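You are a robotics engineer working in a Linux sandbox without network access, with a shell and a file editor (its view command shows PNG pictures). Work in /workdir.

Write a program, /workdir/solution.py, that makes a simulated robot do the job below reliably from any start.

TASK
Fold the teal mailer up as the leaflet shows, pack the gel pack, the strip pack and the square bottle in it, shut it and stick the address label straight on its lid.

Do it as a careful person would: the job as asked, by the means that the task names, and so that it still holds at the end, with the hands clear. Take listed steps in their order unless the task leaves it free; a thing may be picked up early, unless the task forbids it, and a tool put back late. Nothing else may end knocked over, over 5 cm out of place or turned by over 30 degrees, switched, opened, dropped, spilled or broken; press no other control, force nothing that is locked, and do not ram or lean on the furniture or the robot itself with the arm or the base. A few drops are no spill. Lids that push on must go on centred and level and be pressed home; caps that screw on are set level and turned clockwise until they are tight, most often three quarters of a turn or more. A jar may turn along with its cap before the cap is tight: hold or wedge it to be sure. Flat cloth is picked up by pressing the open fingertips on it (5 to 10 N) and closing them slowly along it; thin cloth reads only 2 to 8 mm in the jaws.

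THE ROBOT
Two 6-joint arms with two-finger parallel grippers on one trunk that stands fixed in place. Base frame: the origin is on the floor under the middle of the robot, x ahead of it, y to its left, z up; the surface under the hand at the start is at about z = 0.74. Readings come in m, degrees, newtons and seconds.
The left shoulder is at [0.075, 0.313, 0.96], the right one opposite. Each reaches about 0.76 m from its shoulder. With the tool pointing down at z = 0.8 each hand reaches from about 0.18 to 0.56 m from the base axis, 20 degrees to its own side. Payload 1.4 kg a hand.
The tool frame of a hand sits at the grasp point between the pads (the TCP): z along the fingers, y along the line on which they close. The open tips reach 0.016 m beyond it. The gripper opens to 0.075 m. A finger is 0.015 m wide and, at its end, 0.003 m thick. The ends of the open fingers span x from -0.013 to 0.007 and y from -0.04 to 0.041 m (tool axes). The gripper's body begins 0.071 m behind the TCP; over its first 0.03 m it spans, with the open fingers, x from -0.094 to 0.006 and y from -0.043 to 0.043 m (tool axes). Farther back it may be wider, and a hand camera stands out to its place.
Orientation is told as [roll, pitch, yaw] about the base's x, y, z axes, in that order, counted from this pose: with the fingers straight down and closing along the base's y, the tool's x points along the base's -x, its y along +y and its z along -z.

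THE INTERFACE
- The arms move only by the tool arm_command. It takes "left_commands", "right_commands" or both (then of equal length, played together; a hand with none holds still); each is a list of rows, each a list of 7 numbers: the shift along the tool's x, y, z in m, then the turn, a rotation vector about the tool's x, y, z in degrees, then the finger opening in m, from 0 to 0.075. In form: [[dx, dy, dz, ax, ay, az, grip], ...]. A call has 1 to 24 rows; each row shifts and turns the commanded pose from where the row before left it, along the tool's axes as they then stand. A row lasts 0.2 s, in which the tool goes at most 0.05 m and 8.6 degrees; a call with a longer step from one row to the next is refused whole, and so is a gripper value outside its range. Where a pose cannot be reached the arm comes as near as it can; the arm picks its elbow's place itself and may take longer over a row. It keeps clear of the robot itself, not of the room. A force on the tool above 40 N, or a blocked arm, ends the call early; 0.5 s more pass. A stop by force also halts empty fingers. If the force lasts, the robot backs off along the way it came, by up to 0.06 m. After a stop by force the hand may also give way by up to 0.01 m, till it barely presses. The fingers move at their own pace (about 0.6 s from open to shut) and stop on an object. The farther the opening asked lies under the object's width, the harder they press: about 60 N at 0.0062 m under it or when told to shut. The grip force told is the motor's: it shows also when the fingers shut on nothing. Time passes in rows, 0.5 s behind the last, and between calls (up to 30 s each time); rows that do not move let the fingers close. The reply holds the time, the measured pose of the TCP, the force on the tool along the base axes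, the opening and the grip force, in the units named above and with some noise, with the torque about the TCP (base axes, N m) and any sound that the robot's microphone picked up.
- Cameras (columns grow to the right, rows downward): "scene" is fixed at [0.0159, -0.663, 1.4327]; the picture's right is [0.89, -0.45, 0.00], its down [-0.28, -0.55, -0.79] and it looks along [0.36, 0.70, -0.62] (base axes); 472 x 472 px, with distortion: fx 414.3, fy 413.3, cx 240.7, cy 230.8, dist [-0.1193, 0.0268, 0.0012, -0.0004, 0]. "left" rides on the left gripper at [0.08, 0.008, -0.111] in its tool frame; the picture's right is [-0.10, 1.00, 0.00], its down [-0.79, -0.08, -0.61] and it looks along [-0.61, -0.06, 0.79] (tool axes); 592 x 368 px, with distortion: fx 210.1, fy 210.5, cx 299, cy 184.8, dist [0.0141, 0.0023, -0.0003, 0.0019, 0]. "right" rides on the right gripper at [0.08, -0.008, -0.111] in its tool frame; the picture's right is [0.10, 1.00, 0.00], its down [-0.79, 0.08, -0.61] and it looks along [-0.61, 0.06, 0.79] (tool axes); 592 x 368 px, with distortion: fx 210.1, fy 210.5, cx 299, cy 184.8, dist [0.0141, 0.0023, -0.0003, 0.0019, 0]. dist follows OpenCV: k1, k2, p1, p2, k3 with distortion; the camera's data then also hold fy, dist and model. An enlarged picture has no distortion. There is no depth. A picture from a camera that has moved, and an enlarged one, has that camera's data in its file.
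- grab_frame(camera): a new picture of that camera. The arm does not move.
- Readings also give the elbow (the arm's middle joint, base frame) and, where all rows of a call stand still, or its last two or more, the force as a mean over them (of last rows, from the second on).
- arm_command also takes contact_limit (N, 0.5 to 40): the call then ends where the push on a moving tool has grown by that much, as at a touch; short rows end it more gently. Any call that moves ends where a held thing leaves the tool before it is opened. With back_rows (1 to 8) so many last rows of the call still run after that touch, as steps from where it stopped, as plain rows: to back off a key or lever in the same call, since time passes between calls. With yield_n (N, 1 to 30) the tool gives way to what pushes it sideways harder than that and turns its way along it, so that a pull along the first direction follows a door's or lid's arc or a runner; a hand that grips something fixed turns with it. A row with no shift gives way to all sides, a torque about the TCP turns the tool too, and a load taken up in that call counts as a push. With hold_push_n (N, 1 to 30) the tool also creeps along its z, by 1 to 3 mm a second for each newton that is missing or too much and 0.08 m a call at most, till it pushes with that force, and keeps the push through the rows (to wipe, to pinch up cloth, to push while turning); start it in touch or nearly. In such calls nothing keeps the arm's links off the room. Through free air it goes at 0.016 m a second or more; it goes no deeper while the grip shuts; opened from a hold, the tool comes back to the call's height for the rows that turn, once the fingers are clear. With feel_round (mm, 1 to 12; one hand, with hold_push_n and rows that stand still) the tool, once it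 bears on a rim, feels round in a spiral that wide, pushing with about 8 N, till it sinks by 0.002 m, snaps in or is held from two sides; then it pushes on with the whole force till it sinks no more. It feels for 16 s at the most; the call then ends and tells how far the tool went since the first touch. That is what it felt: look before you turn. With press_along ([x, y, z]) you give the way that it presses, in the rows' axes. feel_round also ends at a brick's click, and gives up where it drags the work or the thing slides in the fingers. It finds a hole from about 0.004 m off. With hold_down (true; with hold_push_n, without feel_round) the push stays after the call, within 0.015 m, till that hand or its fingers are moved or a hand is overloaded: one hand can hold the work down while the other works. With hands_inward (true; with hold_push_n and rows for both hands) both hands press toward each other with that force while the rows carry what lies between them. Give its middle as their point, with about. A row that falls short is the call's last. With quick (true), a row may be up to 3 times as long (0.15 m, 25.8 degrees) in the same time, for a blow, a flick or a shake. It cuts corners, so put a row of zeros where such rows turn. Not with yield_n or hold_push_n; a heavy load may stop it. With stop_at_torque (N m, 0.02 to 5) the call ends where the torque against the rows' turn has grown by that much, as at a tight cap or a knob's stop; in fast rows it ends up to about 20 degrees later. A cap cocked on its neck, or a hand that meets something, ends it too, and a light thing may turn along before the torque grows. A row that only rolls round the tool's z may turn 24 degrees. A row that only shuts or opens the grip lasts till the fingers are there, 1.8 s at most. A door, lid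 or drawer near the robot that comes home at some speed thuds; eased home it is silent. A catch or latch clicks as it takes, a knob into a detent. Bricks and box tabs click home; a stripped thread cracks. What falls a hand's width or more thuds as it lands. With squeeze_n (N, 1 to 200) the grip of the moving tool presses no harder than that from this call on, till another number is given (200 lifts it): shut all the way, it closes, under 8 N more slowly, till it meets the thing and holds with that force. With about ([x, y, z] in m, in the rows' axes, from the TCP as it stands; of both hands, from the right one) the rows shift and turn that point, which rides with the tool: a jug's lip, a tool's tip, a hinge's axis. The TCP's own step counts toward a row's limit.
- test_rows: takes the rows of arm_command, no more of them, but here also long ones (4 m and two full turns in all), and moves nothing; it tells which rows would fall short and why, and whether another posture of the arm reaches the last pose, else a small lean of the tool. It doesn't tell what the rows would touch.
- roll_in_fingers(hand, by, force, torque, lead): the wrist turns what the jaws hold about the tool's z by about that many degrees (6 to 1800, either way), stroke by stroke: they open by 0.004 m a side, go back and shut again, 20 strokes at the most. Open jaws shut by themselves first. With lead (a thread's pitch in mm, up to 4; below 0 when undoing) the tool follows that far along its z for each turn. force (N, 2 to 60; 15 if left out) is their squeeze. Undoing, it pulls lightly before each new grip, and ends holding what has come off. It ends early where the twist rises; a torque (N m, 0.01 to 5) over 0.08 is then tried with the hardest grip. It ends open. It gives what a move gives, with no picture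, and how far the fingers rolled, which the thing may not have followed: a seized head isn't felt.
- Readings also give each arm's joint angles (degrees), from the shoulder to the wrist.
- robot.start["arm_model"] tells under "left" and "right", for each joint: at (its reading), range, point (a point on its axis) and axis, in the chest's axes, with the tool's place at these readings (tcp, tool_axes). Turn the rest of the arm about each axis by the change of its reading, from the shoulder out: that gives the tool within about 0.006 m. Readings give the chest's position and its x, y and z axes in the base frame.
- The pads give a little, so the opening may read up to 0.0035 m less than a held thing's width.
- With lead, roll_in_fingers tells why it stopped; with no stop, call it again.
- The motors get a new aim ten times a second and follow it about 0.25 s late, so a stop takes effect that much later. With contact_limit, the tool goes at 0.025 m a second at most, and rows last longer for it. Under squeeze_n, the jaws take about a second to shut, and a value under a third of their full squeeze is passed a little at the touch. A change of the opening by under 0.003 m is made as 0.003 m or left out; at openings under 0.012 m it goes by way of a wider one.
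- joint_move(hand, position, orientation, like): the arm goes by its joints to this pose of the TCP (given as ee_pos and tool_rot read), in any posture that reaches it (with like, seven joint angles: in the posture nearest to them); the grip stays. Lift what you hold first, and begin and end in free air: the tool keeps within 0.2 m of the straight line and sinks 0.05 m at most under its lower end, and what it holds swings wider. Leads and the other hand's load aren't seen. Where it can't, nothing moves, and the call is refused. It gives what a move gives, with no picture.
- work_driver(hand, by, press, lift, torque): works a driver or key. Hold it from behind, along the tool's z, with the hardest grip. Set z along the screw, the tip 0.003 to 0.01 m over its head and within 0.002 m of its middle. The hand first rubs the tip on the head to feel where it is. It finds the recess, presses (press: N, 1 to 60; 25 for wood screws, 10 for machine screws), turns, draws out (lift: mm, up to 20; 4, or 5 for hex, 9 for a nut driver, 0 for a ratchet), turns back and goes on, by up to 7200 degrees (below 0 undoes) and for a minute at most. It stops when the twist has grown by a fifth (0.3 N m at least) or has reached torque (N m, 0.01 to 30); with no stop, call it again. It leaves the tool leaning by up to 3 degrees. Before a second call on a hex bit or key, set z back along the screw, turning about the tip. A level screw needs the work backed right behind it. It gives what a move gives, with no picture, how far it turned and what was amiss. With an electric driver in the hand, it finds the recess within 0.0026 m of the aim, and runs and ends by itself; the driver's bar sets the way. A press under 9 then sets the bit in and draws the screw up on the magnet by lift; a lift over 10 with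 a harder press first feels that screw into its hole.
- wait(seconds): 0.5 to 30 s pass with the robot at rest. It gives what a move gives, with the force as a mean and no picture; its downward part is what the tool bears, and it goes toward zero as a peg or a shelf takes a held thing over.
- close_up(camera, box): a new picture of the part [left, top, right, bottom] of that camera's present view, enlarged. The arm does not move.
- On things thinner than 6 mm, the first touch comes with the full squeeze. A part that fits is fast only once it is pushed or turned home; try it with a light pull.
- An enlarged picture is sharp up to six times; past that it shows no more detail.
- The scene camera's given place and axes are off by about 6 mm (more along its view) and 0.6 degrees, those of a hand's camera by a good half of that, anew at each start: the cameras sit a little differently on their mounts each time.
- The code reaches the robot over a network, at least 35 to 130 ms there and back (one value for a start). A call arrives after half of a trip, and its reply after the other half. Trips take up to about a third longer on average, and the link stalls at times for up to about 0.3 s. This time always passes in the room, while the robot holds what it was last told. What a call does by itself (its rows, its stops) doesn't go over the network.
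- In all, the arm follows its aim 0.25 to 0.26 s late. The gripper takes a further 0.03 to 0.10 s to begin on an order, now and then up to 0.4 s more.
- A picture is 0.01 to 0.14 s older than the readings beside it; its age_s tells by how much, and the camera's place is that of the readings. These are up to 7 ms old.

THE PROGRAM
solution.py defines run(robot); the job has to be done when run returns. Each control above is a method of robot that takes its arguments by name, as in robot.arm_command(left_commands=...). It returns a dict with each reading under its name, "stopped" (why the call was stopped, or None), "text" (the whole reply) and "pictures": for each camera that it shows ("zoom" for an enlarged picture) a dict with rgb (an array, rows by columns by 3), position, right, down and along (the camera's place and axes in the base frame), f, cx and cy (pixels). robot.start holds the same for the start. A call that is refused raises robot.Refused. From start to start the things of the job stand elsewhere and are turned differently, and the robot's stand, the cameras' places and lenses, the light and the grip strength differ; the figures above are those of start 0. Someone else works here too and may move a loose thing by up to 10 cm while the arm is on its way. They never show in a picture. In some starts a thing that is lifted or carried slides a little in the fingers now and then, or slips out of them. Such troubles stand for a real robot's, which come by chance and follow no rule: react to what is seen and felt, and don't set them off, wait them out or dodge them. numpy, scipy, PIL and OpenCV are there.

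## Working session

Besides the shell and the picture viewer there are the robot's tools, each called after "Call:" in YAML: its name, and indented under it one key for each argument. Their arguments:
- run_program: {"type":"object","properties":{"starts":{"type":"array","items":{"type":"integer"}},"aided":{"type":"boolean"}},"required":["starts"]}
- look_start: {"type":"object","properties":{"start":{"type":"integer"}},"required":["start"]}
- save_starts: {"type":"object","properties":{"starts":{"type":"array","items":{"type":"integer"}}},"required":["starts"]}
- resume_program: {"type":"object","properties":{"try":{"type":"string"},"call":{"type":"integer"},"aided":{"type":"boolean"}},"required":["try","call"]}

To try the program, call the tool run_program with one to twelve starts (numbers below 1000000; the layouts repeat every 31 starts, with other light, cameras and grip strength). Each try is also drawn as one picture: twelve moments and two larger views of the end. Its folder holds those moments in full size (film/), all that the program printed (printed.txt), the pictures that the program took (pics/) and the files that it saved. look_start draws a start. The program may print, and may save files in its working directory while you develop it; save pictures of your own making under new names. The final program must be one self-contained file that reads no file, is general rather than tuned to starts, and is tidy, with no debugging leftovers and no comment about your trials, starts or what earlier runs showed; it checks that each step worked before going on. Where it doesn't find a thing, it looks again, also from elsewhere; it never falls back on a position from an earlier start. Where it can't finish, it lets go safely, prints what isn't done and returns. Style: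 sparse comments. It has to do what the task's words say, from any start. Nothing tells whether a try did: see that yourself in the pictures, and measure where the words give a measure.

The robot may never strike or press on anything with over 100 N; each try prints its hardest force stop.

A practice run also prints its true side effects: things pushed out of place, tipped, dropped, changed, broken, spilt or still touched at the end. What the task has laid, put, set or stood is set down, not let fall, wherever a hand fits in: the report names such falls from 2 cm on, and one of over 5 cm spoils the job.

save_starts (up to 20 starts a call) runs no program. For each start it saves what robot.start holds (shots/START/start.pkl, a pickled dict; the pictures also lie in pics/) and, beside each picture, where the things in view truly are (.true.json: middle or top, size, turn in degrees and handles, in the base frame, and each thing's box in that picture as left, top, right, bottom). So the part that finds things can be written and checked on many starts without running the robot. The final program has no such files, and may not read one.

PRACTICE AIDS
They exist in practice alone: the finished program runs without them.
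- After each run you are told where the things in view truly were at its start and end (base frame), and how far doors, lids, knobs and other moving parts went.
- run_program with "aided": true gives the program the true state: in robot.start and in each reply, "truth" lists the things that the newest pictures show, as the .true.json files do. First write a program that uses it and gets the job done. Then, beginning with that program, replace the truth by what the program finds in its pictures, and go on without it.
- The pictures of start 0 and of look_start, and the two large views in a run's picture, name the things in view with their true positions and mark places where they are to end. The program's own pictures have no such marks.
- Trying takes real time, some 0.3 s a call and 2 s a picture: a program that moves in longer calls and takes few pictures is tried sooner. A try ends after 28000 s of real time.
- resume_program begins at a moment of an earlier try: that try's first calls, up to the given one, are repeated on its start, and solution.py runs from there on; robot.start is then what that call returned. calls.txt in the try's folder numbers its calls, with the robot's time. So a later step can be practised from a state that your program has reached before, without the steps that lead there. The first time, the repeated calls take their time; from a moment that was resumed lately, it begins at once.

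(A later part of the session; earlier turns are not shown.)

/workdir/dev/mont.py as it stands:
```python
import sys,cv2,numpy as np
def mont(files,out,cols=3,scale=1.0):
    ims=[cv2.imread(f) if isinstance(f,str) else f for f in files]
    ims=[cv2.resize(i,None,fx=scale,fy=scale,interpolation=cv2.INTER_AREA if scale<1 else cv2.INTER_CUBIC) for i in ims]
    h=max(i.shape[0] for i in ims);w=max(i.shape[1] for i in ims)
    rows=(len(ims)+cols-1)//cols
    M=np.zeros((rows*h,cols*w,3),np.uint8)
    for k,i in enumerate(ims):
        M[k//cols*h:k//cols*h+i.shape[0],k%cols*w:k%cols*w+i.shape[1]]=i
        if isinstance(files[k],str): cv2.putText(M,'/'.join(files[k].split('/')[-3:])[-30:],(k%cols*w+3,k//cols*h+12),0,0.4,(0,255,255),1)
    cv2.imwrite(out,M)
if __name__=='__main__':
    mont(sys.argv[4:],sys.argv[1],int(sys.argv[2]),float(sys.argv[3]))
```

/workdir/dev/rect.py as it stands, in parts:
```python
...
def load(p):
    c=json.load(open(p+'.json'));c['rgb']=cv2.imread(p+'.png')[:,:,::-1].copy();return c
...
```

Call:
run_program:
  starts: [4,6,14]
  aided: true

```text
start 4: the program ran to its end; ended at 194 s after 307 calls; force stops 0; side effects: none; picture: runs/005_start4/film.png
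truly, at the start (base frame, m): teal mailer middle [0.367, -0.011, 0.741], turned -109.0 degrees; gel pack middle [0.449, 0.292, 0.748], turned -144.0 degrees; teal mailer inside top [0.371, -0.012, 0.743], turned -109.0 degrees; strip pack middle [0.58, 0.221, 0.748], turned 51.0 degrees; square bottle middle [0.371, 0.397, 0.755], turned -44.0 degrees; address label middle [0.366, -0.377, 0.815], turned -80.0 degrees; label feeder middle [0.402, -0.37, 0.777], turned -80.0 degrees; teal mailer right inner wall middle [0.304, -0.192, 0.741], turned to 0.0 degrees (shut 90.0, open 0.0); teal mailer right wall top middle [0.314, -0.162, 0.741], turned to 0.0 degrees (shut 90.0, open 0.0); manifold lid middle [0.293, 0.774, 0.765], turned -90.0 degrees; teal mailer right outer wall middle [0.325, -0.131, 0.741], turned to -0.0 degrees (shut 90.0, open 0.0); teal mailer right back ear middle [0.405, -0.15, 0.741], turned to 0.0 degrees (shut 90.0, open 0.0); teal mailer right lid wing middle [0.487, -0.168, 0.741], turned to 0.0 degrees (shut 90.0, open 0.0); teal mailer right front ear middle [0.251, -0.096, 0.741], turned to -0.0 degrees (shut 90.0, open 0.0); stopcock holder middle [0.4, 0.79, 0.748], turned -90.0 degrees
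truly, at the end (base frame, m): teal mailer middle [0.367, -0.011, 0.741], turned -109.0 degrees; gel pack middle [0.449, 0.292, 0.748], turned -144.0 degrees; teal mailer inside top [0.371, -0.012, 0.743], turned -109.0 degrees; strip pack middle [0.58, 0.221, 0.748], turned 51.0 degrees; square bottle middle [0.371, 0.397, 0.755], turned -44.0 degrees; address label middle [0.366, -0.377, 0.815], turned -80.0 degrees; label feeder middle [0.402, -0.37, 0.777], turned -80.0 degrees; manifold lid middle [0.293, 0.774, 0.765], turned -90.0 degrees; teal mailer right inner wall middle [0.304, -0.192, 0.741], turned to 0.0 degrees (shut 90.0, open 0.0); stopcock holder middle [0.4, 0.79, 0.748], turned -90.0 degrees; teal mailer right wall top middle [0.314, -0.162, 0.741], turned to 0.0 degrees (shut 90.0, open 0.0); teal mailer right outer wall middle [0.325, -0.131, 0.741], turned to -0.0 degrees (shut 90.0, open 0.0); teal mailer left inner wall middle [0.43, 0.17, 0.741], turned to 0.0 degrees (shut 90.0, open 0.0)
truly, parts that move: teal mailer right inner wall turns from 90 (shut) to 0 (open) degrees: 0 at the start, 0 to 0 on the way, 0 at the end; teal mailer right wall top turns from 90 (shut) to 0 (open) degrees: 0 at the start, 0 to 0 on the way, 0 at the end; teal mailer right outer wall turns from 90 (shut) to 0 (open) degrees: -0 at the start, -0 to -0 on the way, -0 at the end; teal mailer right back ear turns from 90 (shut) to 0 (open) degrees: 0 at the start, 0 to 0 on the way, 0 at the end; teal mailer right lid wing turns from 90 (shut) to 0 (open) degrees: 0 at the start, 0 to 0 on the way, 0 at the end; teal mailer right front ear turns from 90 (shut) to 0 (open) degrees: -0 at the start, -0 to -0 on the way, -0 at the end; teal mailer back wall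 turns from 90 (shut) to 0 (open) degrees: -0 at the start, -0 to -0 on the way, -0 at the end; teal mailer lid turns from 90 (shut) to 0 (open) degrees: -0 at the start, -0 to -0 on the way, -0 at the end
there; nothing moved
it found no way there; nothing moved
it found no way there; nothing moved
it found no way there; nothing moved
it found no way there; nothing moved
it found no way there; nothing moved
it found no way there; nothing moved
it found no way there; nothing moved
it found no way there; nothing moved
it found no way there; nothing moved
it found no way there; nothing moved
it found no way there; nothing moved
it found no way there; nothing moved
it found no way there; nothing moved
it found no way there; nothing moved
it found no way there; nothing moved
it found no way there; nothing moved
it found no way there; nothing moved
it found no way there; nothing moved
it found no way there; nothing moved
it found no way there; nothing moved
it found no way there; nothing moved
it found no way there; nothing moved
it found no way there; nothing moved
it found no way there; nothing moved
it found no way there; nothing moved
it found no way there; nothing moved
it found no way there; nothing moved
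it found no way there; nothing moved
it found no way there; nothing moved
it found no way there; nothing moved
it found no way there; nothing moved
it found no way there; nothing moved
it found no way there; nothing moved
it found no way there; nothing moved
it found no way there; nothing moved
it found no way there; nothing moved
it found no way there; nothing moved
it found no way there; nothing moved
it found no way there; nothing moved
it found no way there; nothing moved
it found no way there; nothing moved
it found no way there; nothing moved
it found no way there; nothing moved
it found no way there; nothing moved
it found no way there; nothing moved
it found no way there; nothing moved
it found no way there; nothing moved
it found no way there; nothing moved
it found no way there; nothing moved
it found no way there; nothing moved
it found no way there; nothing moved
it found no way there; nothing moved
it found no way there; nothing moved
it found no way there; nothing moved
it found no way there; nothing moved
it found no way there; nothing moved
it found no way there; nothing moved
it found no way there; nothing moved
it found no way there; nothing moved
it found no way there; nothing moved
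it found no way there; nothing moved
it found no way there; nothing moved
it found no way there; nothing moved
it found no way there; nothing moved
it found no way there; nothing moved
it found no way there; nothing moved
it found no way there; nothing moved

start 6: the program ran to its end; ended at 201 s after 338 calls; force stops 0; side effects: none; picture: runs/005_start6/film.png
truly, at the start (base frame, m): teal mailer middle [0.43, -0.059, 0.741], turned -93.0 degrees; gel pack middle [0.517, 0.254, 0.748], turned 119.0 degrees; teal mailer inside top [0.434, -0.059, 0.743], turned -93.0 degrees; strip pack middle [0.413, 0.264, 0.748], turned 61.0 degrees; square bottle middle [0.606, 0.359, 0.755], turned 9.0 degrees; address label middle [0.503, -0.371, 0.815], turned -95.0 degrees; teal mailer right front ear middle [0.343, -0.173, 0.741], turned to -0.0 degrees (shut 90.0, open 0.0); teal mailer front wall middle [0.348, -0.055, 0.741], turned to -0.0 degrees (shut 90.0, open 0.0); teal mailer right outer wall middle [0.424, -0.186, 0.741], turned to -0.0 degrees (shut 90.0, open 0.0); teal mailer right wall top middle [0.422, -0.218, 0.741], turned to 0.0 degrees (shut 90.0, open 0.0); teal mailer right inner wall middle [0.421, -0.25, 0.741], turned to 0.0 degrees (shut 90.0, open 0.0); teal mailer left front ear middle [0.354, 0.064, 0.741], turned to -0.0 degrees (shut 90.0, open 0.0); teal mailer right back ear middle [0.506, -0.181, 0.741], turned to 0.0 degrees (shut 90.0, open 0.0); teal mailer back wall middle [0.513, -0.063, 0.741], turned to -0.0 degrees (shut 90.0, open 0.0); teal mailer left outer wall middle [0.436, 0.069, 0.741], turned to -0.0 degrees (shut 90.0, open 0.0); teal mailer left wall top middle [0.438, 0.101, 0.741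], turned to 0.0 degrees (shut 90.0, open 0.0)
truly, at the end (base frame, m): teal mailer middle [0.43, -0.059, 0.741], turned -93.0 degrees; gel pack middle [0.517, 0.254, 0.748], turned 119.0 degrees; teal mailer inside top [0.434, -0.059, 0.743], turned -93.0 degrees; strip pack middle [0.413, 0.264, 0.748], turned 61.0 degrees; square bottle middle [0.606, 0.359, 0.755], turned 9.0 degrees; address label middle [0.503, -0.371, 0.815], turned -95.0 degrees; label feeder middle [0.54, -0.374, 0.777], turned -95.0 degrees; teal mailer right inner wall middle [0.421, -0.25, 0.741], turned to 0.0 degrees (shut 90.0, open 0.0); teal mailer right wall top middle [0.422, -0.218, 0.741], turned to 0.0 degrees (shut 90.0, open 0.0); teal mailer right front ear middle [0.343, -0.173, 0.741], turned to -0.0 degrees (shut 90.0, open 0.0); teal mailer right outer wall middle [0.424, -0.186, 0.741], turned to -0.0 degrees (shut 90.0, open 0.0)
truly, parts that move: teal mailer right front ear turns from 90 (shut) to 0 (open) degrees: -0 at the start, -0 to -0 on the way, -0 at the end; teal mailer front wall turns from 90 (shut) to 0 (open) degrees: -0 at the start, -0 to -0 on the way, -0 at the end; teal mailer right outer wall turns from 90 (shut) to 0 (open) degrees: -0 at the start, -0 to -0 on the way, -0 at the end; teal mailer right wall top turns from 90 (shut) to 0 (open) degrees: 0 at the start, 0 to 0 on the way, 0 at the end; teal mailer right inner wall turns from 90 (shut) to 0 (open) degrees: 0 at the start, 0 to 0 on the way, 0 at the end; teal mailer left front ear turns from 90 (shut) to 0 (open) degrees: -0 at the start, -0 to -0 on the way, -0 at the end; teal mailer right back ear turns from 90 (shut) to 0 (open) degrees: 0 at the start, 0 to 0 on the way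, 0 at the end; teal mailer back wall turns from 90 (shut) to 0 (open) degrees: -0 at the start, -0 to -0 on the way, -0 at the end
there; nothing moved
it found no way there; nothing moved
it found no way there; nothing moved
it found no way there; nothing moved
it found no way there; nothing moved
it found no way there; nothing moved
it found no way there; nothing moved
it found no way there; nothing moved
it found no way there; nothing moved
it found no way there; nothing moved
it found no way there; nothing moved
it found no way there; nothing moved
it found no way there; nothing moved
it found no way there; nothing moved
it found no way there; nothing moved
it found no way there; nothing moved
it found no way there; nothing moved
it found no way there; nothing moved
it found no way there; nothing moved
it found no way there; nothing moved
it found no way there; nothing moved
it found no way there; nothing moved
it found no way there; nothing moved
it found no way there; nothing moved
it found no way there; nothing moved
it found no way there; nothing moved
it found no way there; nothing moved
it found no way there; nothing moved
it found no way there; nothing moved
it found no way there; nothing moved
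it found no way there; nothing moved
it found no way there; nothing moved
it found no way there; nothing moved
it found no way there; nothing moved
it found no way there; nothing moved
it found no way there; nothing moved
it found no way there; nothing moved
it found no way there; nothing moved
it found no way there; nothing moved
it found no way there; nothing moved
it found no way there; nothing moved
it found no way there; nothing moved
it found no way there; nothing moved
it found no way there; nothing moved
it found no way there; nothing moved
it found no way there; nothing moved
it found no way there; nothing moved
it found no way there; nothing moved
it found no way there; nothing moved
it found no way there; nothing moved
it found no way there; nothing moved
it found no way there; nothing moved
it found no way there; nothing moved
it found no way there; nothing moved
it found no way there; nothing moved
it found no way there; nothing moved
it found no way there; nothing moved
it found no way there; nothing moved
it found no way there; nothing moved
it found no way there; nothing moved
it found no way there; nothing moved
it found no way there; nothing moved
it found no way there; nothing moved
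it found no way there; nothing moved
it found no way there; nothing moved
it found no way there; nothing moved
it found no way there; nothing moved
it found no way there; nothing moved

start 14: the program ran to its end; ended at 218 s after 346 calls; force stops 0; side effects: none; picture: runs/005_start14/film.png
truly, at the start (base frame, m): teal mailer middle [0.434, -0.061, 0.741], turned -91.0 degrees; gel pack middle [0.461, 0.218, 0.748], turned -11.0 degrees; teal mailer inside top [0.438, -0.061, 0.743], turned -91.0 degrees; strip pack middle [0.7, 0.185, 0.748], turned -162.0 degrees; square bottle middle [0.574, 0.184, 0.755], turned 133.0 degrees; address label middle [0.658, -0.382, 0.815], turned -76.0 degrees; teal mailer right front ear middle [0.35, -0.178, 0.741], turned to -0.0 degrees (shut 90.0, open 0.0); teal mailer front wall middle [0.351, -0.059, 0.741], turned to -0.0 degrees (shut 90.0, open 0.0); teal mailer left front ear middle [0.354, 0.06, 0.741], turned to -0.0 degrees (shut 90.0, open 0.0); teal mailer right outer wall middle [0.431, -0.188, 0.741], turned to -0.0 degrees (shut 90.0, open 0.0); teal mailer right wall top middle [0.431, -0.22, 0.741], turned to 0.0 degrees (shut 90.0, open 0.0); teal mailer left inner wall middle [0.437, 0.131, 0.741], turned to 0.0 degrees (shut 90.0, open 0.0); teal mailer left wall top middle [0.437, 0.099, 0.741], turned to 0.0 degrees (shut 90.0, open 0.0); teal mailer right inner wall middle [0.43, -0.252, 0.741], turned to 0.0 degrees (shut 90.0, open 0.0); teal mailer left outer wall middle [0.436, 0.067, 0.741], turned to -0.0 degrees (shut 90.0, open 0.0); teal mailer right back ear middle [0.513, -0.181, 0.741], turned to 0.0 degrees (shut 90.0, open 0.0)
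truly, at the end (base frame, m): teal mailer middle [0.434, -0.061, 0.741], turned -91.0 degrees; gel pack middle [0.461, 0.218, 0.748], turned -11.0 degrees; teal mailer inside top [0.438, -0.061, 0.743], turned -91.0 degrees; strip pack middle [0.7, 0.185, 0.748], turned -162.0 degrees; square bottle middle [0.574, 0.184, 0.755], turned 133.0 degrees; address label middle [0.658, -0.382, 0.815], turned -76.0 degrees; manifold lid middle [0.443, 0.674, 0.765], turned -90.0 degrees; teal mailer right inner wall middle [0.43, -0.252, 0.741], turned to 0.0 degrees (shut 90.0, open 0.0); teal mailer right wall top middle [0.431, -0.22, 0.741], turned to 0.0 degrees (shut 90.0, open 0.0); teal mailer right front ear middle [0.35, -0.178, 0.741], turned to -0.0 degrees (shut 90.0, open 0.0); stopcock holder middle [0.55, 0.69, 0.748], turned -90.0 degrees; teal mailer right outer wall middle [0.431, -0.188, 0.741], turned to -0.0 degrees (shut 90.0, open 0.0)
truly, parts that move: teal mailer right front ear turns from 90 (shut) to 0 (open) degrees: -0 at the start, -0 to -0 on the way, -0 at the end; teal mailer front wall turns from 90 (shut) to 0 (open) degrees: -0 at the start, -0 to -0 on the way, -0 at the end; teal mailer left front ear turns from 90 (shut) to 0 (open) degrees: -0 at the start, -0 to -0 on the way, -0 at the end; teal mailer right outer wall turns from 90 (shut) to 0 (open) degrees: -0 at the start, -0 to -0 on the way, -0 at the end; teal mailer right wall top turns from 90 (shut) to 0 (open) degrees: 0 at the start, 0 to 0 on the way, 0 at the end; teal mailer left inner wall turns from 90 (shut) to 0 (open) degrees: 0 at the start, 0 to 0 on the way, 0 at the end; teal mailer left wall top turns from 90 (shut) to 0 (open) degrees: 0 at the start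, 0 to 0 on the way, 0 at the end; teal mailer right inner wall turns from 90 (shut) to 0 (open) degrees: 0 at the start, 0 to 0 on the way, 0 at the end
there; nothing moved
it found no way there; nothing moved
it found no way there; nothing moved
it found no way there; nothing moved
it found no way there; nothing moved
it found no way there; nothing moved
it found no way there; nothing moved
it found no way there; nothing moved
it found no way there; nothing moved
it found no way there; nothing moved
it found no way there; nothing moved
it found no way there; nothing moved
it found no way there; nothing moved
it found no way there; nothing moved
it found no way there; nothing moved
it found no way there; nothing moved
it found no way there; nothing moved
it found no way there; nothing moved
it found no way there; nothing moved
it found no way there; nothing moved
it found no way there; nothing moved
it found no way there; nothing moved
it found no way there; nothing moved
it found no way there; nothing moved
it found no way there; nothing moved
it found no way there; nothing moved
it found no way there; nothing moved
it found no way there; nothing moved
it found no way there; nothing moved
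it found no way there; nothing moved
it found no way there; nothing moved
it found no way there; nothing moved
it found no way there; nothing moved
it found no way there; nothing moved
it found no way there; nothing moved
it found no way there; nothing moved
it found no way there; nothing moved
it found no way there; nothing moved
it found no way there; nothing moved
it found no way there; nothing moved
it found no way there; nothing moved
it found no way there; nothing moved
it found no way there; nothing moved
it found no way there; nothing moved
it found no way there; nothing moved
it found no way there; nothing moved
it found no way there; nothing moved
it found no way there; nothing moved
it found no way there; nothing moved
it found no way there; nothing moved
it found no way there; nothing moved
it found no way there; nothing moved
it found no way there; nothing moved
it found no way there; nothing moved
it found no way there; nothing moved
it found no way there; nothing moved
it found no way there; nothing moved
it found no way there; nothing moved
it found no way there; nothing moved
it found no way there; nothing moved
it found no way there; nothing moved
it found no way there; nothing moved
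it found no way there; nothing moved
it found no way there; nothing moved
it found no way there; nothing moved
it found no way there; nothing moved
it found no way there; nothing moved
it found no way there; nothing moved
```

```bash
cd /workdir; ls runs/* | head -50; df -h . | tail -1
```

```text
runs/003_start4:
calls.txt
film
film.png
pics
printed.txt
solution.py

runs/004_start4:
calls.txt
film
film.png
pics
printed.txt
solution.py

runs/005_start14:
calls.txt
film
film.png
log.pkl
pics
printed.txt
solution.py

runs/005_start4:
calls.txt
film
film.png
log.pkl
pics
printed.txt
solution.py

runs/005_start6:
calls.txt
film
film.png
log.pkl
pics
printed.txt
solution.py
/dev/vda        252G  1.6G   80G   2% /
```

```bash
cd /workdir; python3 dev/mont.py pics/m.png 3 1 $(ls runs/005_start6/pics/*.png | sed -n '4p;8p;12p;40p') $(ls runs/005_start14/pics/*.png | sed -n '5p;9p;36p;44p;31p')
```

```text
(no output)
```

View /workdir/pics/m.png

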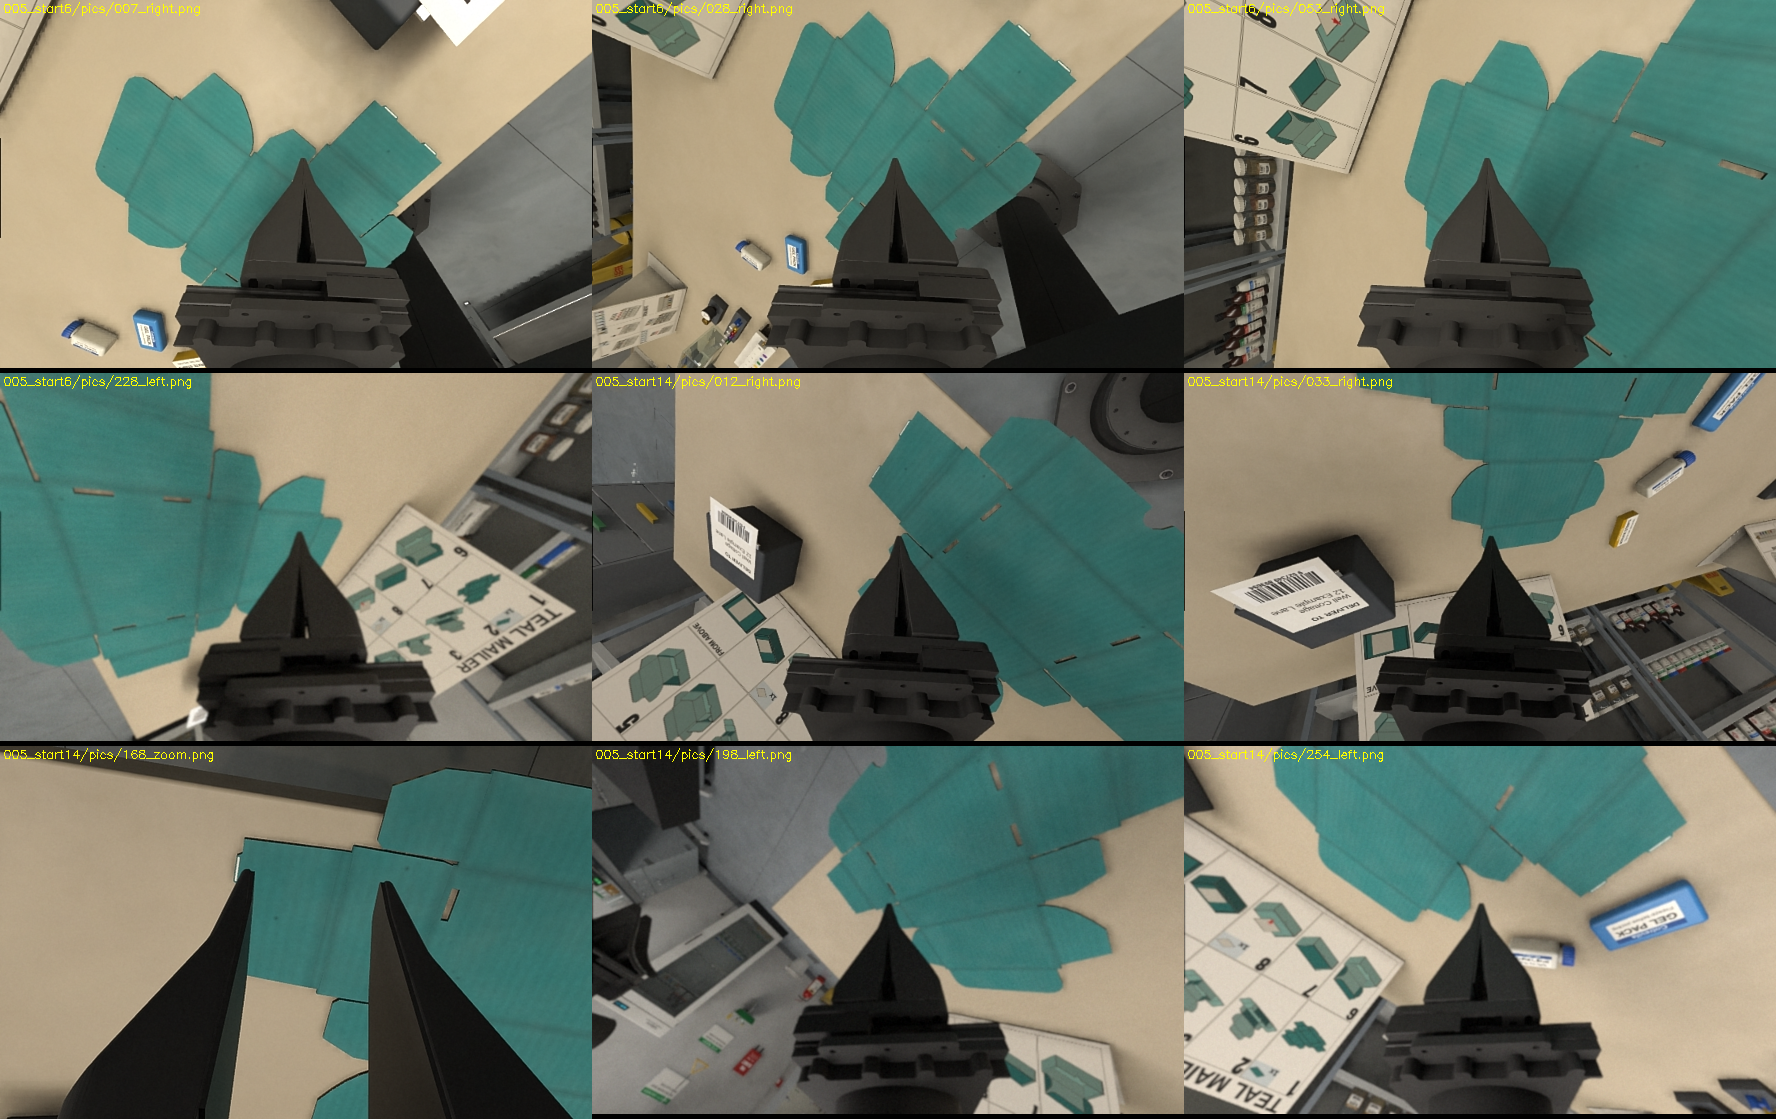

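```bash
cd /workdir; mkdir -p src; cat > src/a_geom.py <<'E'
"""Folds the teal mailer, packs it, shuts it and labels it. Lengths in mm, angles in degrees."""
import cv2
import numpy as np
from scipy.optimize import least_squares
from scipy.spatial.transform import Rotation

X, Y, Z = np.eye(3)
DOWN = np.diag([-1.0, 1.0, -1.0])
TABLE = 740.0


class Failure(Exception):
    pass


# ---------------------------------------------------------------- geometry

def vec(*a):
    return np.array(a, float)


def unit(v):
    v = np.asarray(v, float)
    return v / np.maximum(np.linalg.norm(v, axis=-1, keepdims=True), 1e-12)


def sin(a):
    return np.sin(np.radians(a))


def cos(a):
    return np.cos(np.radians(a))


def bearing(v):
    return float(np.degrees(np.arctan2(v[1], v[0])))


def wrap(a, period=360.0):
    return (a + period / 2) % period - period / 2


def turn(rotvec):
    return cv2.Rodrigues(np.radians(np.asarray(rotvec, float)))[0]


def rotvec(R):
    return Rotation.from_matrix(R[:3, :3]).as_rotvec(degrees=True)


def pose(p=(0, 0, 0), R=None):
    T = np.eye(4)
    T[:3, 3] = p
    if R is not None:
        T[:3, :3] = R[:3, :3]
    return T


def inv(T):
    return pose(-T[:3, :3].T @ T[:3, 3], T[:3, :3].T)


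def apply(T, points):
    return np.asarray(points, float) @ T[:3, :3].T + T[:3, 3]


def about(point, rv):
    R = turn(rv)
    return pose(point - R @ point, R)


def flat(x, y, yaw, z=TABLE):
    return pose((x, y, z), turn(Z * yaw))


def shifted(T, d):
    return pose(T[:3, 3] + d, T)


def blend(A, B, t):
    return pose(A[:3, 3] + t * (B[:3, 3] - A[:3, 3]), A[:3, :3] @ turn(t * rotvec(inv(A) @ B)))


E
cat > dev/calib.py <<'E'
import sys,pickle
exec(open('src/a_geom.py').read())
def arc(c,r,a0,a1,n): return [(c[0]+r*cos(a),c[1]+r*sin(a)) for a in np.linspace(a0,a1,n)]
half=[(10,-111.3),(95,-111.3),None,(97,-109),(119,-107),(143,-93),(143,-60),None,(102,-55),(156,-55),None,(158,-51),(219,-48.5),(219,-40),None,(219,-17),(219,17),None,(219,40),(219,48.5),(158,51),None,(156,55),(145,55),None,(143,60),(143,93),(119,107),(97,109),None,(135,158),(135,192),(88,209),None,(82,218)]+arc((62,247),20,0,90,5)+[(0,267)]
def samples(half):
    P=[];N=[];I=[]
    for s in(1,-1):
        for i,(a,b) in enumerate(zip(half,half[1:])):
            if a is None or b is None: continue
            a=vec(*a);b=vec(*b);n=max(1,int(np.linalg.norm(b-a)/4));d=unit(b-a)
            for t in (np.arange(n)+.5)/n:
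                p=a+t*(b-a);P.append((s*p[0],p[1],3));N.append((s*d[1],-d[0],0));I.append(i)
    return np.array(P),np.array(N),np.array(I)
P,N,I=samples(half)
def camT(c): 
    R=np.array([c['right'],c['down'],c['along']]).T;u,_,v=np.linalg.svd(R)
    return pose(np.array(c['position'])*1000,u@v)
def proj(c,T,P):
    d=apply(inv(T),P);z=np.maximum(d[...,2],1);x=d[...,0]/z;y=d[...,1]/z
    k1,k2,p1,p2,k3=c.get('dist',[0]*5);r2=np.minimum(x*x+y*y,5);g=1+k1*r2+k2*r2*r2
    xd=x*g+2*p1*x*y+p2*(r2+2*x*x);yd=y*g+p1*(r2+2*y*y)+2*p2*x*y
    return np.stack([c['f']*xd+c['cx'],c.get('fy',c['f'])*yd+c['cy']],-1)
def samp(im,u): return cv2.remap(im,u[...,0].astype('f4'),u[...,1].astype('f4'),cv2.INTER_LINEAR,borderMode=cv2.BORDER_REPLICATE)
def fit(c,M,T0=None):
    im=c['rgb'].astype('f4');t=im[...,1]-im[...,0]-np.maximum(0,im[...,2]-im[...,1]);red=im[...,0].copy()
    T=camT(c) if T0 is None else T0;W=apply(M,P);W2=apply(M,P+N*.5)
    for rad in (24,20,14,10,6,4,3,3):
        u=proj(c,T,W);n=unit(proj(c,T,W2)-u);s=np.arange(-rad,rad+.1,.5)
        pts=u[:,None]+n[:,None]*s[None,:,None];pts=np.clip(pts,-100,1000)
        a=samp(t,pts-n[:,None]);b=samp(t,pts+n[:,None]);ai=samp(t,pts-3*n[:,None]);bo=samp(t,pts+3*n[:,None]);ro=samp(red,pts+3*n[:,None])
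        g=(a-b);gm=g*((ai>30)&(bo<10)&(ro>100));k=(gm*(1-.3*abs(s)/rad)).argmax(1);r=np.arange(len(k))
        w=np.maximum(g-g[r,k][:,None]*.5,0)*(abs(s[None]-s[k][:,None])<2);off=(w*s).sum(1)/(w.sum(1)+1e-9)
        ok=(gm[r,k]>15)&(u[:,0]>5)&(u[:,0]<im.shape[1]-5)&(u[:,1]>5)&(u[:,1]<im.shape[0]-5)
        tg=u+n*off[:,None]
        def f(x):
            T2=T@pose(x[:3])@about(vec(0,0,140),x[3:])
            return np.r_[((proj(c,T2,W[ok])-tg[ok])*n[ok]).sum(1),x[:3]*.02*rad,x[3:]*.03*rad]
        x=least_squares(f,np.zeros(6),loss='cauchy',f_scale=rad/6).x
        T=T@pose(x[:3])@about(vec(0,0,140),x[3:])
    res=((tg-proj(c,T,W))*n).sum(1);sc=np.linalg.norm(proj(c,T,W2)-proj(c,T,W),axis=1)*2
    return T,ok,res,res/sc
def toolT(d,h): return pose(np.array(d[h+'_ee_pos'])*1000,Rotation.from_euler('xyz',d[h+'_tool_rot'],degrees=True).as_matrix()@DOWN)
if __name__=='__main__':
    np.set_printoptions(precision=1,suppress=True,linewidth=200)
    out={};E=[];acc=0;wsum=0
    gx,gy=np.meshgrid(np.arange(-230,230,.25),np.arange(280,-120,-.25))
    for s in(4,6,14):
        log=pickle.load(open(f'runs/005_start{s}/log.pkl','rb'))
        m=[t for t in log[0][2]['truth'] if t['name']=='teal mailer'][0]
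        M=flat(m['centre'][0]*1e3,m['centre'][1]*1e3,m['yaw']);out[s]=dict(M=M,model=log[0][2]['arm_model'],obs=[])
        for i,(tag,h,d) in enumerate(log):
            if tag!='pic': continue
            c=d['pictures'][h];T,ok,res,mm=fit(c,M)
            A=toolT(d,h);At=T@inv(camT(c))@A
            good=ok.sum()>100 and np.median(abs(res[ok]))<.5
            if good:
                E.append(np.where(ok,mm,np.nan))
                out[s]['obs'].append(dict(h=h,T=T,T0=camT(c),A=A,q=d[h+'_joint angles'],q0=log[i-1][2][h+'_joint angles'],chest=d['chest position'],axes=d['chest axes']))
                if s==4:
                    u=proj(c,T,apply(M,np.stack([gx,gy,0*gx+3],-1)));w=np.abs(np.gradient(u[...,0],axis=0)*np.gradient(u[...,1],axis=1)-np.gradient(u[...,0],axis=1)*np.gradient(u[...,1],axis=0))**2
                    im=samp(c['rgb'],np.clip(u,-9,999)).astype('f4');w=w*(u[...,0]>3)*(u[...,0]<588)*(u[...,1]>3)*(u[...,1]<364)*(cv2.blur(im[...,1],(21,21))>75)
                    acc=acc+im*w[...,None];wsum=wsum+w
            if s==4 and i%4==0: print(h,ok.sum(),round(np.median(abs(res[ok])),2),At[:3,3]-A[:3,3],rotvec(At@inv(A)),rotvec(inv(A)@At),np.array(d[h+'_joint angles']))
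        print(s,len(out[s]['obs']))
    cv2.imwrite('pics/r.png',(acc/(wsum[...,None]+1e-9))[:,920-60:,::-1])
    pickle.dump(out,open('dev/calib.pkl','wb'))
    E=np.nanmedian(E,0)
    for i in sorted(set(I)): print(np.array(half[i]),np.array(half[i+1]),round(np.nanmedian(E[I==i]),2))
E
python3 dev/calib.py 2>&1 | grep -v -i warn
```

```text
right 192 0.26 [-3.6  5.3 -3.4] [-0.3 -0.7  1.8] [ 0.8 -1.2 -1.4] [ 36.6  42.7   0.   77.   72.6 112.3  12.5]
right 193 0.16 [-1.4  0.5 -0.4] [-0.5 -0.5  1.3] [ 1.3  0.1 -0.8] [ 51.8  30.4   0.   99.3  66.1 132.9 -34.6]
right 153 0.12 [-4.9  7.2  1.9] [-1.1 -1.2  1.6] [ 0.9 -0.6 -2. ] [ 9.3 37.1  0.  71.7 60.8 69.7 15.1]
right 150 0.19 [-4.5 -1.1 -3.8] [-0.6 -1.   1.5] [ 1.  -0.9 -1.4] [ 41.6  52.    0.   67.   55.7 113.4  -0.8]
right 240 0.24 [-1.5  3.9 -0.3] [-0.3 -1.7  1.7] [ 1.1 -1.3 -1.7] [18.  36.6  0.  80.9 75.  79.7 -0.4]
right 232 0.25 [-3.1  4.9 -2.1] [ 0.  -1.2  2. ] [ 1.1 -1.3 -1.6] [31.5 52.3  0.  67.7 76.9 97.5  3.2]
right 180 0.33 [-1.2 -1.1 -1.4] [-0.7 -1.1  1.5] [ 1.  -0.  -1.7] [ 46.   23.7   0.  114.3  27.4  99.  -29.3]
right 105 0.19 [-2.6  2.7 -5.3] [-1.  -0.7  1. ] [ 1.1 -0.8 -0.8] [ 44.4  43.2   0.   83.7  58.4 129.2  21.4]
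right 203 0.25 [-1.6 -3.2 -1.4] [-0.5 -1.5  1.7] [ 1.3 -0.6 -1.8] [ 31.7  14.9   0.  121.5  15.8 102.7 -57.1]
right 193 0.31 [ 2.7 -1.8 -0.1] [ 0.  -1.3  1.7] [ 1.2  0.6 -1.6] [ 39.3  24.    0.  107.1  49.8  93.2 -79.9]
right 191 0.21 [-6.5  4.8 -2.9] [-0.4 -1.2  2.1] [-0.3 -1.1 -2.1] [36.2 29.4  0.  71.2 70.3 94.4 49.9]
right 223 0.28 [-0.8 -0.2 -2. ] [ 0.1 -2.   1.5] [ 1.4 -0.5 -2. ] [ 20.5  44.8   0.   70.   77.4  67.  -37.1]
right 150 0.16 [-6.6 -2.7 -5.1] [ 0.2 -2.4  1.4] [ 2.2 -0.6 -1.6] [ 48.5  28.2   0.   95.1  45.8  92.2 -35.9]
4 51
6 50
14 45
[  10.  -111.3] [  95.  -111.3] -0.05
[  97 -109] [ 119 -107] 0.25
[ 119 -107] [143 -93] 0.45
[143 -93] [143 -60] 0.24
[102 -55] [156 -55] -0.04
[158 -51] [219.  -48.5] -0.13
[219.  -48.5] [219 -40] -1.03
[219 -17] [219  17] -0.89
[219  40] [219.   48.5] -0.93
[219.   48.5] [158  51] -0.17
[156  55] [145  55] 0.03
[143  60] [143  93] 0.47
[143  93] [119 107] 0.51
[119 107] [ 97 109] 0.23
[135 158] [135 192] -0.11
[135 192] [ 88 209] -0.14
[ 82 218] [ 82. 247.] -0.28
[ 82. 247.] [ 80.5 254.7] -0.53
[ 80.5 254.7] [ 76.1 261.1] -0.83
[ 76.1 261.1] [ 69.7 265.5] -0.67
[ 69.7 265.5] [ 62. 267.] -0.22
[ 62. 267.] [  0 267] 0.14
```

View /workdir/pics/r.png

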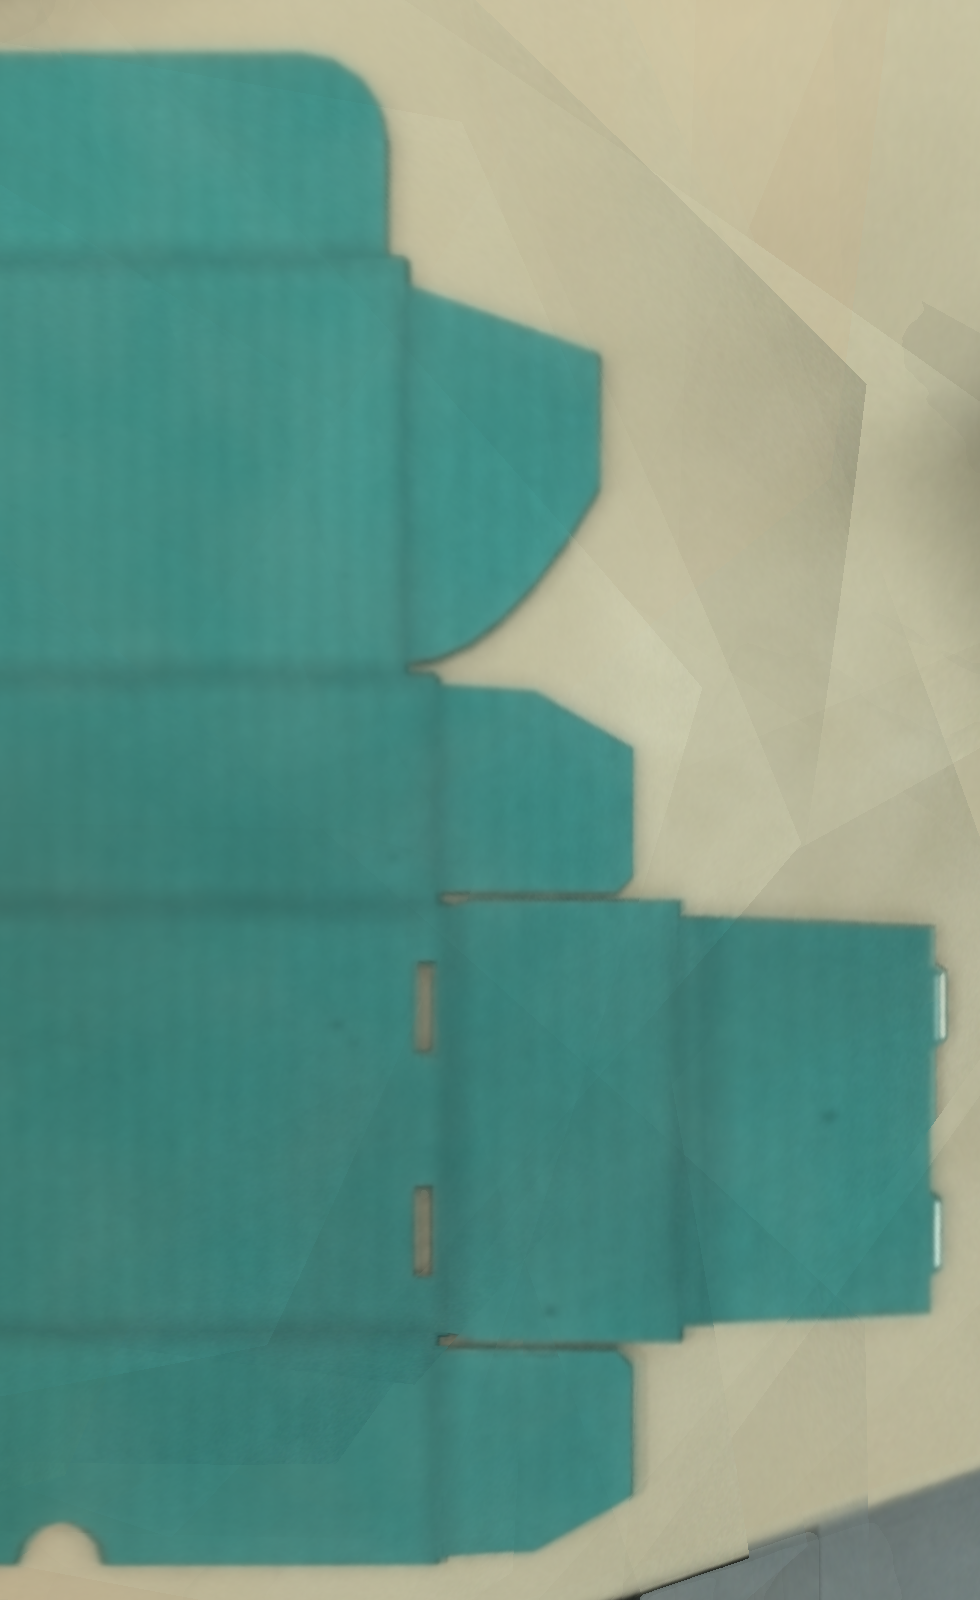

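```bash
cd /workdir; cat > dev/calib2.py <<'E'
import pickle
exec(open('src/a_geom.py').read())
np.set_printoptions(precision=2,suppress=True,linewidth=200)
D=pickle.load(open('dev/calib.pkl','rb'));J=[0,1,3,4,5,6]
def fk(m,q):
    T=np.eye(4);ax=[];pt=[]
    for j,a in zip(J,q):
        p=np.array(m['point'][j])*1e3;w=unit(m['axis'][j]);ax.append(T[:3,:3]@w);pt.append(apply(T,p))
        T=T@about(p,w*(a-m['at'][j]))
    u,_,v=np.linalg.svd(np.array(m['tool_axes']).T)
    return T@pose(np.array(m['tcp'])*1e3,u@v),np.array(ax),np.array(pt)
def grav(m,q):
    T,ax,pt=fk(m,q);cm=[(1,1.5,(pt[1]+pt[2])/2),(2,1.0,(pt[2]+pt[3])/2),(3,.47,pt[4]),(4,.4,pt[5]),(5,.7,apply(T,(-40,0,-85)))]
    return np.array([sum(np.cross((c-pt[j])/1e3,-Z*9.81*w)@ax[j] for k,w,c in cm if k>=j) for j in range(6)])
if __name__=='__main__':
  for h in('left','right'):
    T,ax,pt=fk(D[4]['model'][h],[0,0,90,90,90,0]);print(T,ax,pt,sep='\n')
  for s,d in D.items():
    for h in('left','right'):
        O=[o for o in d['obs'] if o['h']==h];m=d['model'][h]
        C=pose(np.mean([o['chest'] for o in O],0)*1e3)
        for o in O:
            o['qq']=np.array(o['q'])[J];o['g']=grav(m,o['qq']);o['dir']=np.tanh((o['qq']-np.array(o['q0'])[J])/.5);o['F']=C@fk(m,o['qq'])[0]
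        print(s,h,'fk-read',np.std([o['F'][:3,3]-o['A'][:3,3] for o in O],0),'cam in tool',np.mean([(inv(o['A'])@o['T0'])[:3,3] for o in O],0),np.std([(inv(o['A'])@o['T0'])[:3,3] for o in O],0))
        for name,use in(('off',(1,0,0,0)),('off+g',(1,1,0,0)),('+dir',(1,1,1,0)),('+sgn',(1,1,0,1)),('all',(1,1,1,1))):
            def f(x,raw=False):
                r=[]
                for o in O:
                    q=o['qq']+x[:6]+use[1]*x[6:12]*o['g']+use[2]*x[12:18]*o['dir']+use[3]*x[18:24]*np.tanh(o['g']/.05)
                    T=about(d['M'][:3,3],Z*x[32])@pose((x[30],x[31],0))@C@fk(m,q)[0]@inv(o['F'])@o['T0']@pose(x[24:27],turn(x[27:30]))
                    K=inv(o['T0'])@o['A'];a=T@K;b=o['T']@K
                    r.append(np.r_[a[:3,3]-b[:3,3],3*rotvec(a@inv(b))])
                return np.array(r) if raw else np.r_[np.ravel(r),x[:24]*.2,x[24:27]*.2,x[27:30]*1.5,x[30:]]
            x=least_squares(f,np.zeros(33),loss='soft_l1').x;r=f(x,True)
            print('  ',name,1.48*np.median(abs(r),0)/[1,1,1,3,3,3])
        print('     off',x[:6],'g',x[6:12],'\n     dir',x[12:18],'sgn',x[18:24],'cam',x[24:30])
E
python3 dev/calib2.py
```

```text
[[ -1.     0.     0.   280.98]
 [  0.     1.     0.   300.03]
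 [ -0.     0.    -1.    83.68]
 [  0.     0.     0.     1.  ]]
[[ 0.  0. -1.]
 [-0.  1.  0.]
 [-0.  1.  0.]
 [-0.  1.  0.]
 [ 1.  0. -0.]
 [-0. -0.  1.]]
[[ 60.   300.   -40.9 ]
 [ 79.97 299.98   0.  ]
 [ 80.04 299.97 263.98]
 [325.02 299.95 323.99]
 [364.45 299.98 250.06]
 [324.99 299.98 214.69]]
[[  -1.     -0.     -0.    281.05]
 [  -0.      1.     -0.   -300.01]
 [   0.     -0.     -1.     83.72]
 [   0.      0.      0.      1.  ]]
[[ 0.  0.  1.]
 [-0.  1.  0.]
 [-0.  1. -0.]
 [-0.  1. -0.]
 [-1. -0.  0.]
 [-0. -0. -1.]]
[[  60.   -300.    -40.9 ]
 [  80.   -300.02    0.  ]
 [  80.01 -299.99  264.  ]
 [ 325.01 -299.95  323.97]
 [ 364.56 -300.02  249.97]
 [ 325.04 -300.01  214.66]]
4 left fk-read [0.17 0.22 0.22] cam in tool [  80.56    8.11 -110.55] [0.46 0.32 0.22]
   off [0.96 1.21 1.4  0.18 0.17 0.19]
   off+g [0.68 1.17 1.09 0.23 0.22 0.14]
   +dir [0.64 0.64 1.   0.21 0.22 0.16]
   +sgn [0.63 0.88 0.99 0.18 0.18 0.1 ]
   all [0.67 0.84 0.98 0.16 0.16 0.14]
     off [ 1.06 -0.75  0.94 -1.9   0.09 -4.18] g [-0.    0.1  -0.24  0.36  0.53 -0.01] 
     dir [-0.12 -0.06 -0.08 -0.07 -0.01 -0.04] sgn [-0.   -0.75  0.94  0.2   0.06 -0.11] cam [ 0.85  0.28 -4.45  0.11  0.1   0.13]
4 right fk-read [0.17 0.29 0.23] cam in tool [  81.36   -7.48 -110.63] [0.41 1.05 0.37]
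   off [1.48 2.62 1.1  0.34 0.29 0.29]
   off+g [1.02 1.81 0.91 0.39 0.28 0.29]
   +dir [0.8  1.16 0.89 0.38 0.22 0.23]
   +sgn [0.72 1.6  0.97 0.42 0.24 0.28]
   all [0.6  0.91 1.06 0.36 0.18 0.27]
     off [ 0.51  0.08 -0.93 -1.03  0.45 -1.26] g [ 0.    0.01  0.36 -0.09  0.22  0.03] 
     dir [-0.21 -0.08 -0.01  0.    0.01 -0.09] sgn [-0.    0.08 -0.93  0.23 -0.14  0.27] cam [ 4.58 -3.41 -2.87  0.01 -0.29 -0.57]
6 left fk-read [0.21 0.27 0.32] cam in tool [  80.33    7.51 -110.72] [0.48 0.38 0.27]
   off [0.76 0.6  1.54 0.17 0.29 0.23]
   off+g [0.75 0.65 1.26 0.17 0.27 0.23]
   +dir [0.8  0.76 0.75 0.18 0.23 0.23]
   +sgn [0.84 0.78 1.3  0.15 0.33 0.18]
   all [0.88 0.71 0.89 0.21 0.28 0.21]
     off [-0.53 -0.6   0.49 -1.26 -1.14  0.3 ] g [-0.    0.07  0.04  0.24 -0.08 -0.01] 
     dir [-0.14 -0.07 -0.01 -0.04  0.04 -0.08] sgn [ 0.   -0.6   0.49  0.12  0.11 -0.3 ] cam [-0.92  0.59  3.54 -0.02  0.03  0.07]
6 right fk-read [0.22 0.19 0.26] cam in tool [  79.93   -8.97 -110.14] [0.91 0.57 0.44]
   off [0.92 2.32 0.85 0.17 0.25 0.26]
   off+g [0.66 2.36 0.88 0.13 0.27 0.27]
   +dir [0.72 1.43 0.89 0.17 0.25 0.2 ]
   +sgn [0.71 1.89 0.83 0.19 0.23 0.23]
   all [0.43 1.2  0.97 0.16 0.24 0.18]
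     off [ 0.93 -0.18 -0.52 -1.47  1.46 -0.22] g [-0.    0.04  0.23 -0.04  0.17  0.03] 
     dir [-0.2  -0.14 -0.1  -0.05  0.02 -0.14] sgn [ 0.   -0.18 -0.52  0.22 -0.02  0.32] cam [-1.63  0.64  2.22 -0.14 -0.13 -0.07]
14 left fk-read [0.25 0.24 0.28] cam in tool [  80.25    7.62 -110.77] [0.48 0.32 0.5 ]
   off [0.74 1.5  1.56 0.19 0.33 0.21]
   off+g [0.64 1.72 1.78 0.16 0.23 0.21]
   +dir [0.71 1.07 1.32 0.13 0.31 0.15]
   +sgn [0.7  1.75 1.76 0.15 0.21 0.15]
   all [0.7  1.08 1.38 0.13 0.28 0.12]
     off [ 0.21 -0.01 -0.06  1.29  1.68 -1.41] g [ 0.    0.05 -0.12  0.64  0.28 -0.03] 
     dir [-0.17 -0.02  0.04  0.01  0.03 -0.04] sgn [-0.   -0.01 -0.06  0.1   0.01 -0.35] cam [ 1.1   0.32 -1.8  -0.23 -0.09 -0.07]
14 right fk-read [0.22 0.25 0.27] cam in tool [  79.42   -8.41 -110.29] [0.5  0.83 0.48]
   off [0.78 1.73 1.6  0.17 0.28 0.31]
   off+g [0.59 2.41 1.47 0.21 0.4  0.3 ]
   +dir [0.43 1.45 1.5  0.19 0.41 0.15]
   +sgn [0.61 2.06 1.5  0.19 0.34 0.29]
   all [0.46 1.48 1.7  0.17 0.38 0.18]
     off [ 0.53  0.58 -1.3   2.83  1.67 -2.41] g [ 0.   -0.01  0.32 -0.    0.04  0.05] 
     dir [-0.19 -0.13 -0.04 -0.03  0.03 -0.11] sgn [ 0.    0.58 -1.3   0.21 -0.1   0.22] cam [-2.77 -1.87 -3.12 -0.04 -0.64 -0.31]
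```

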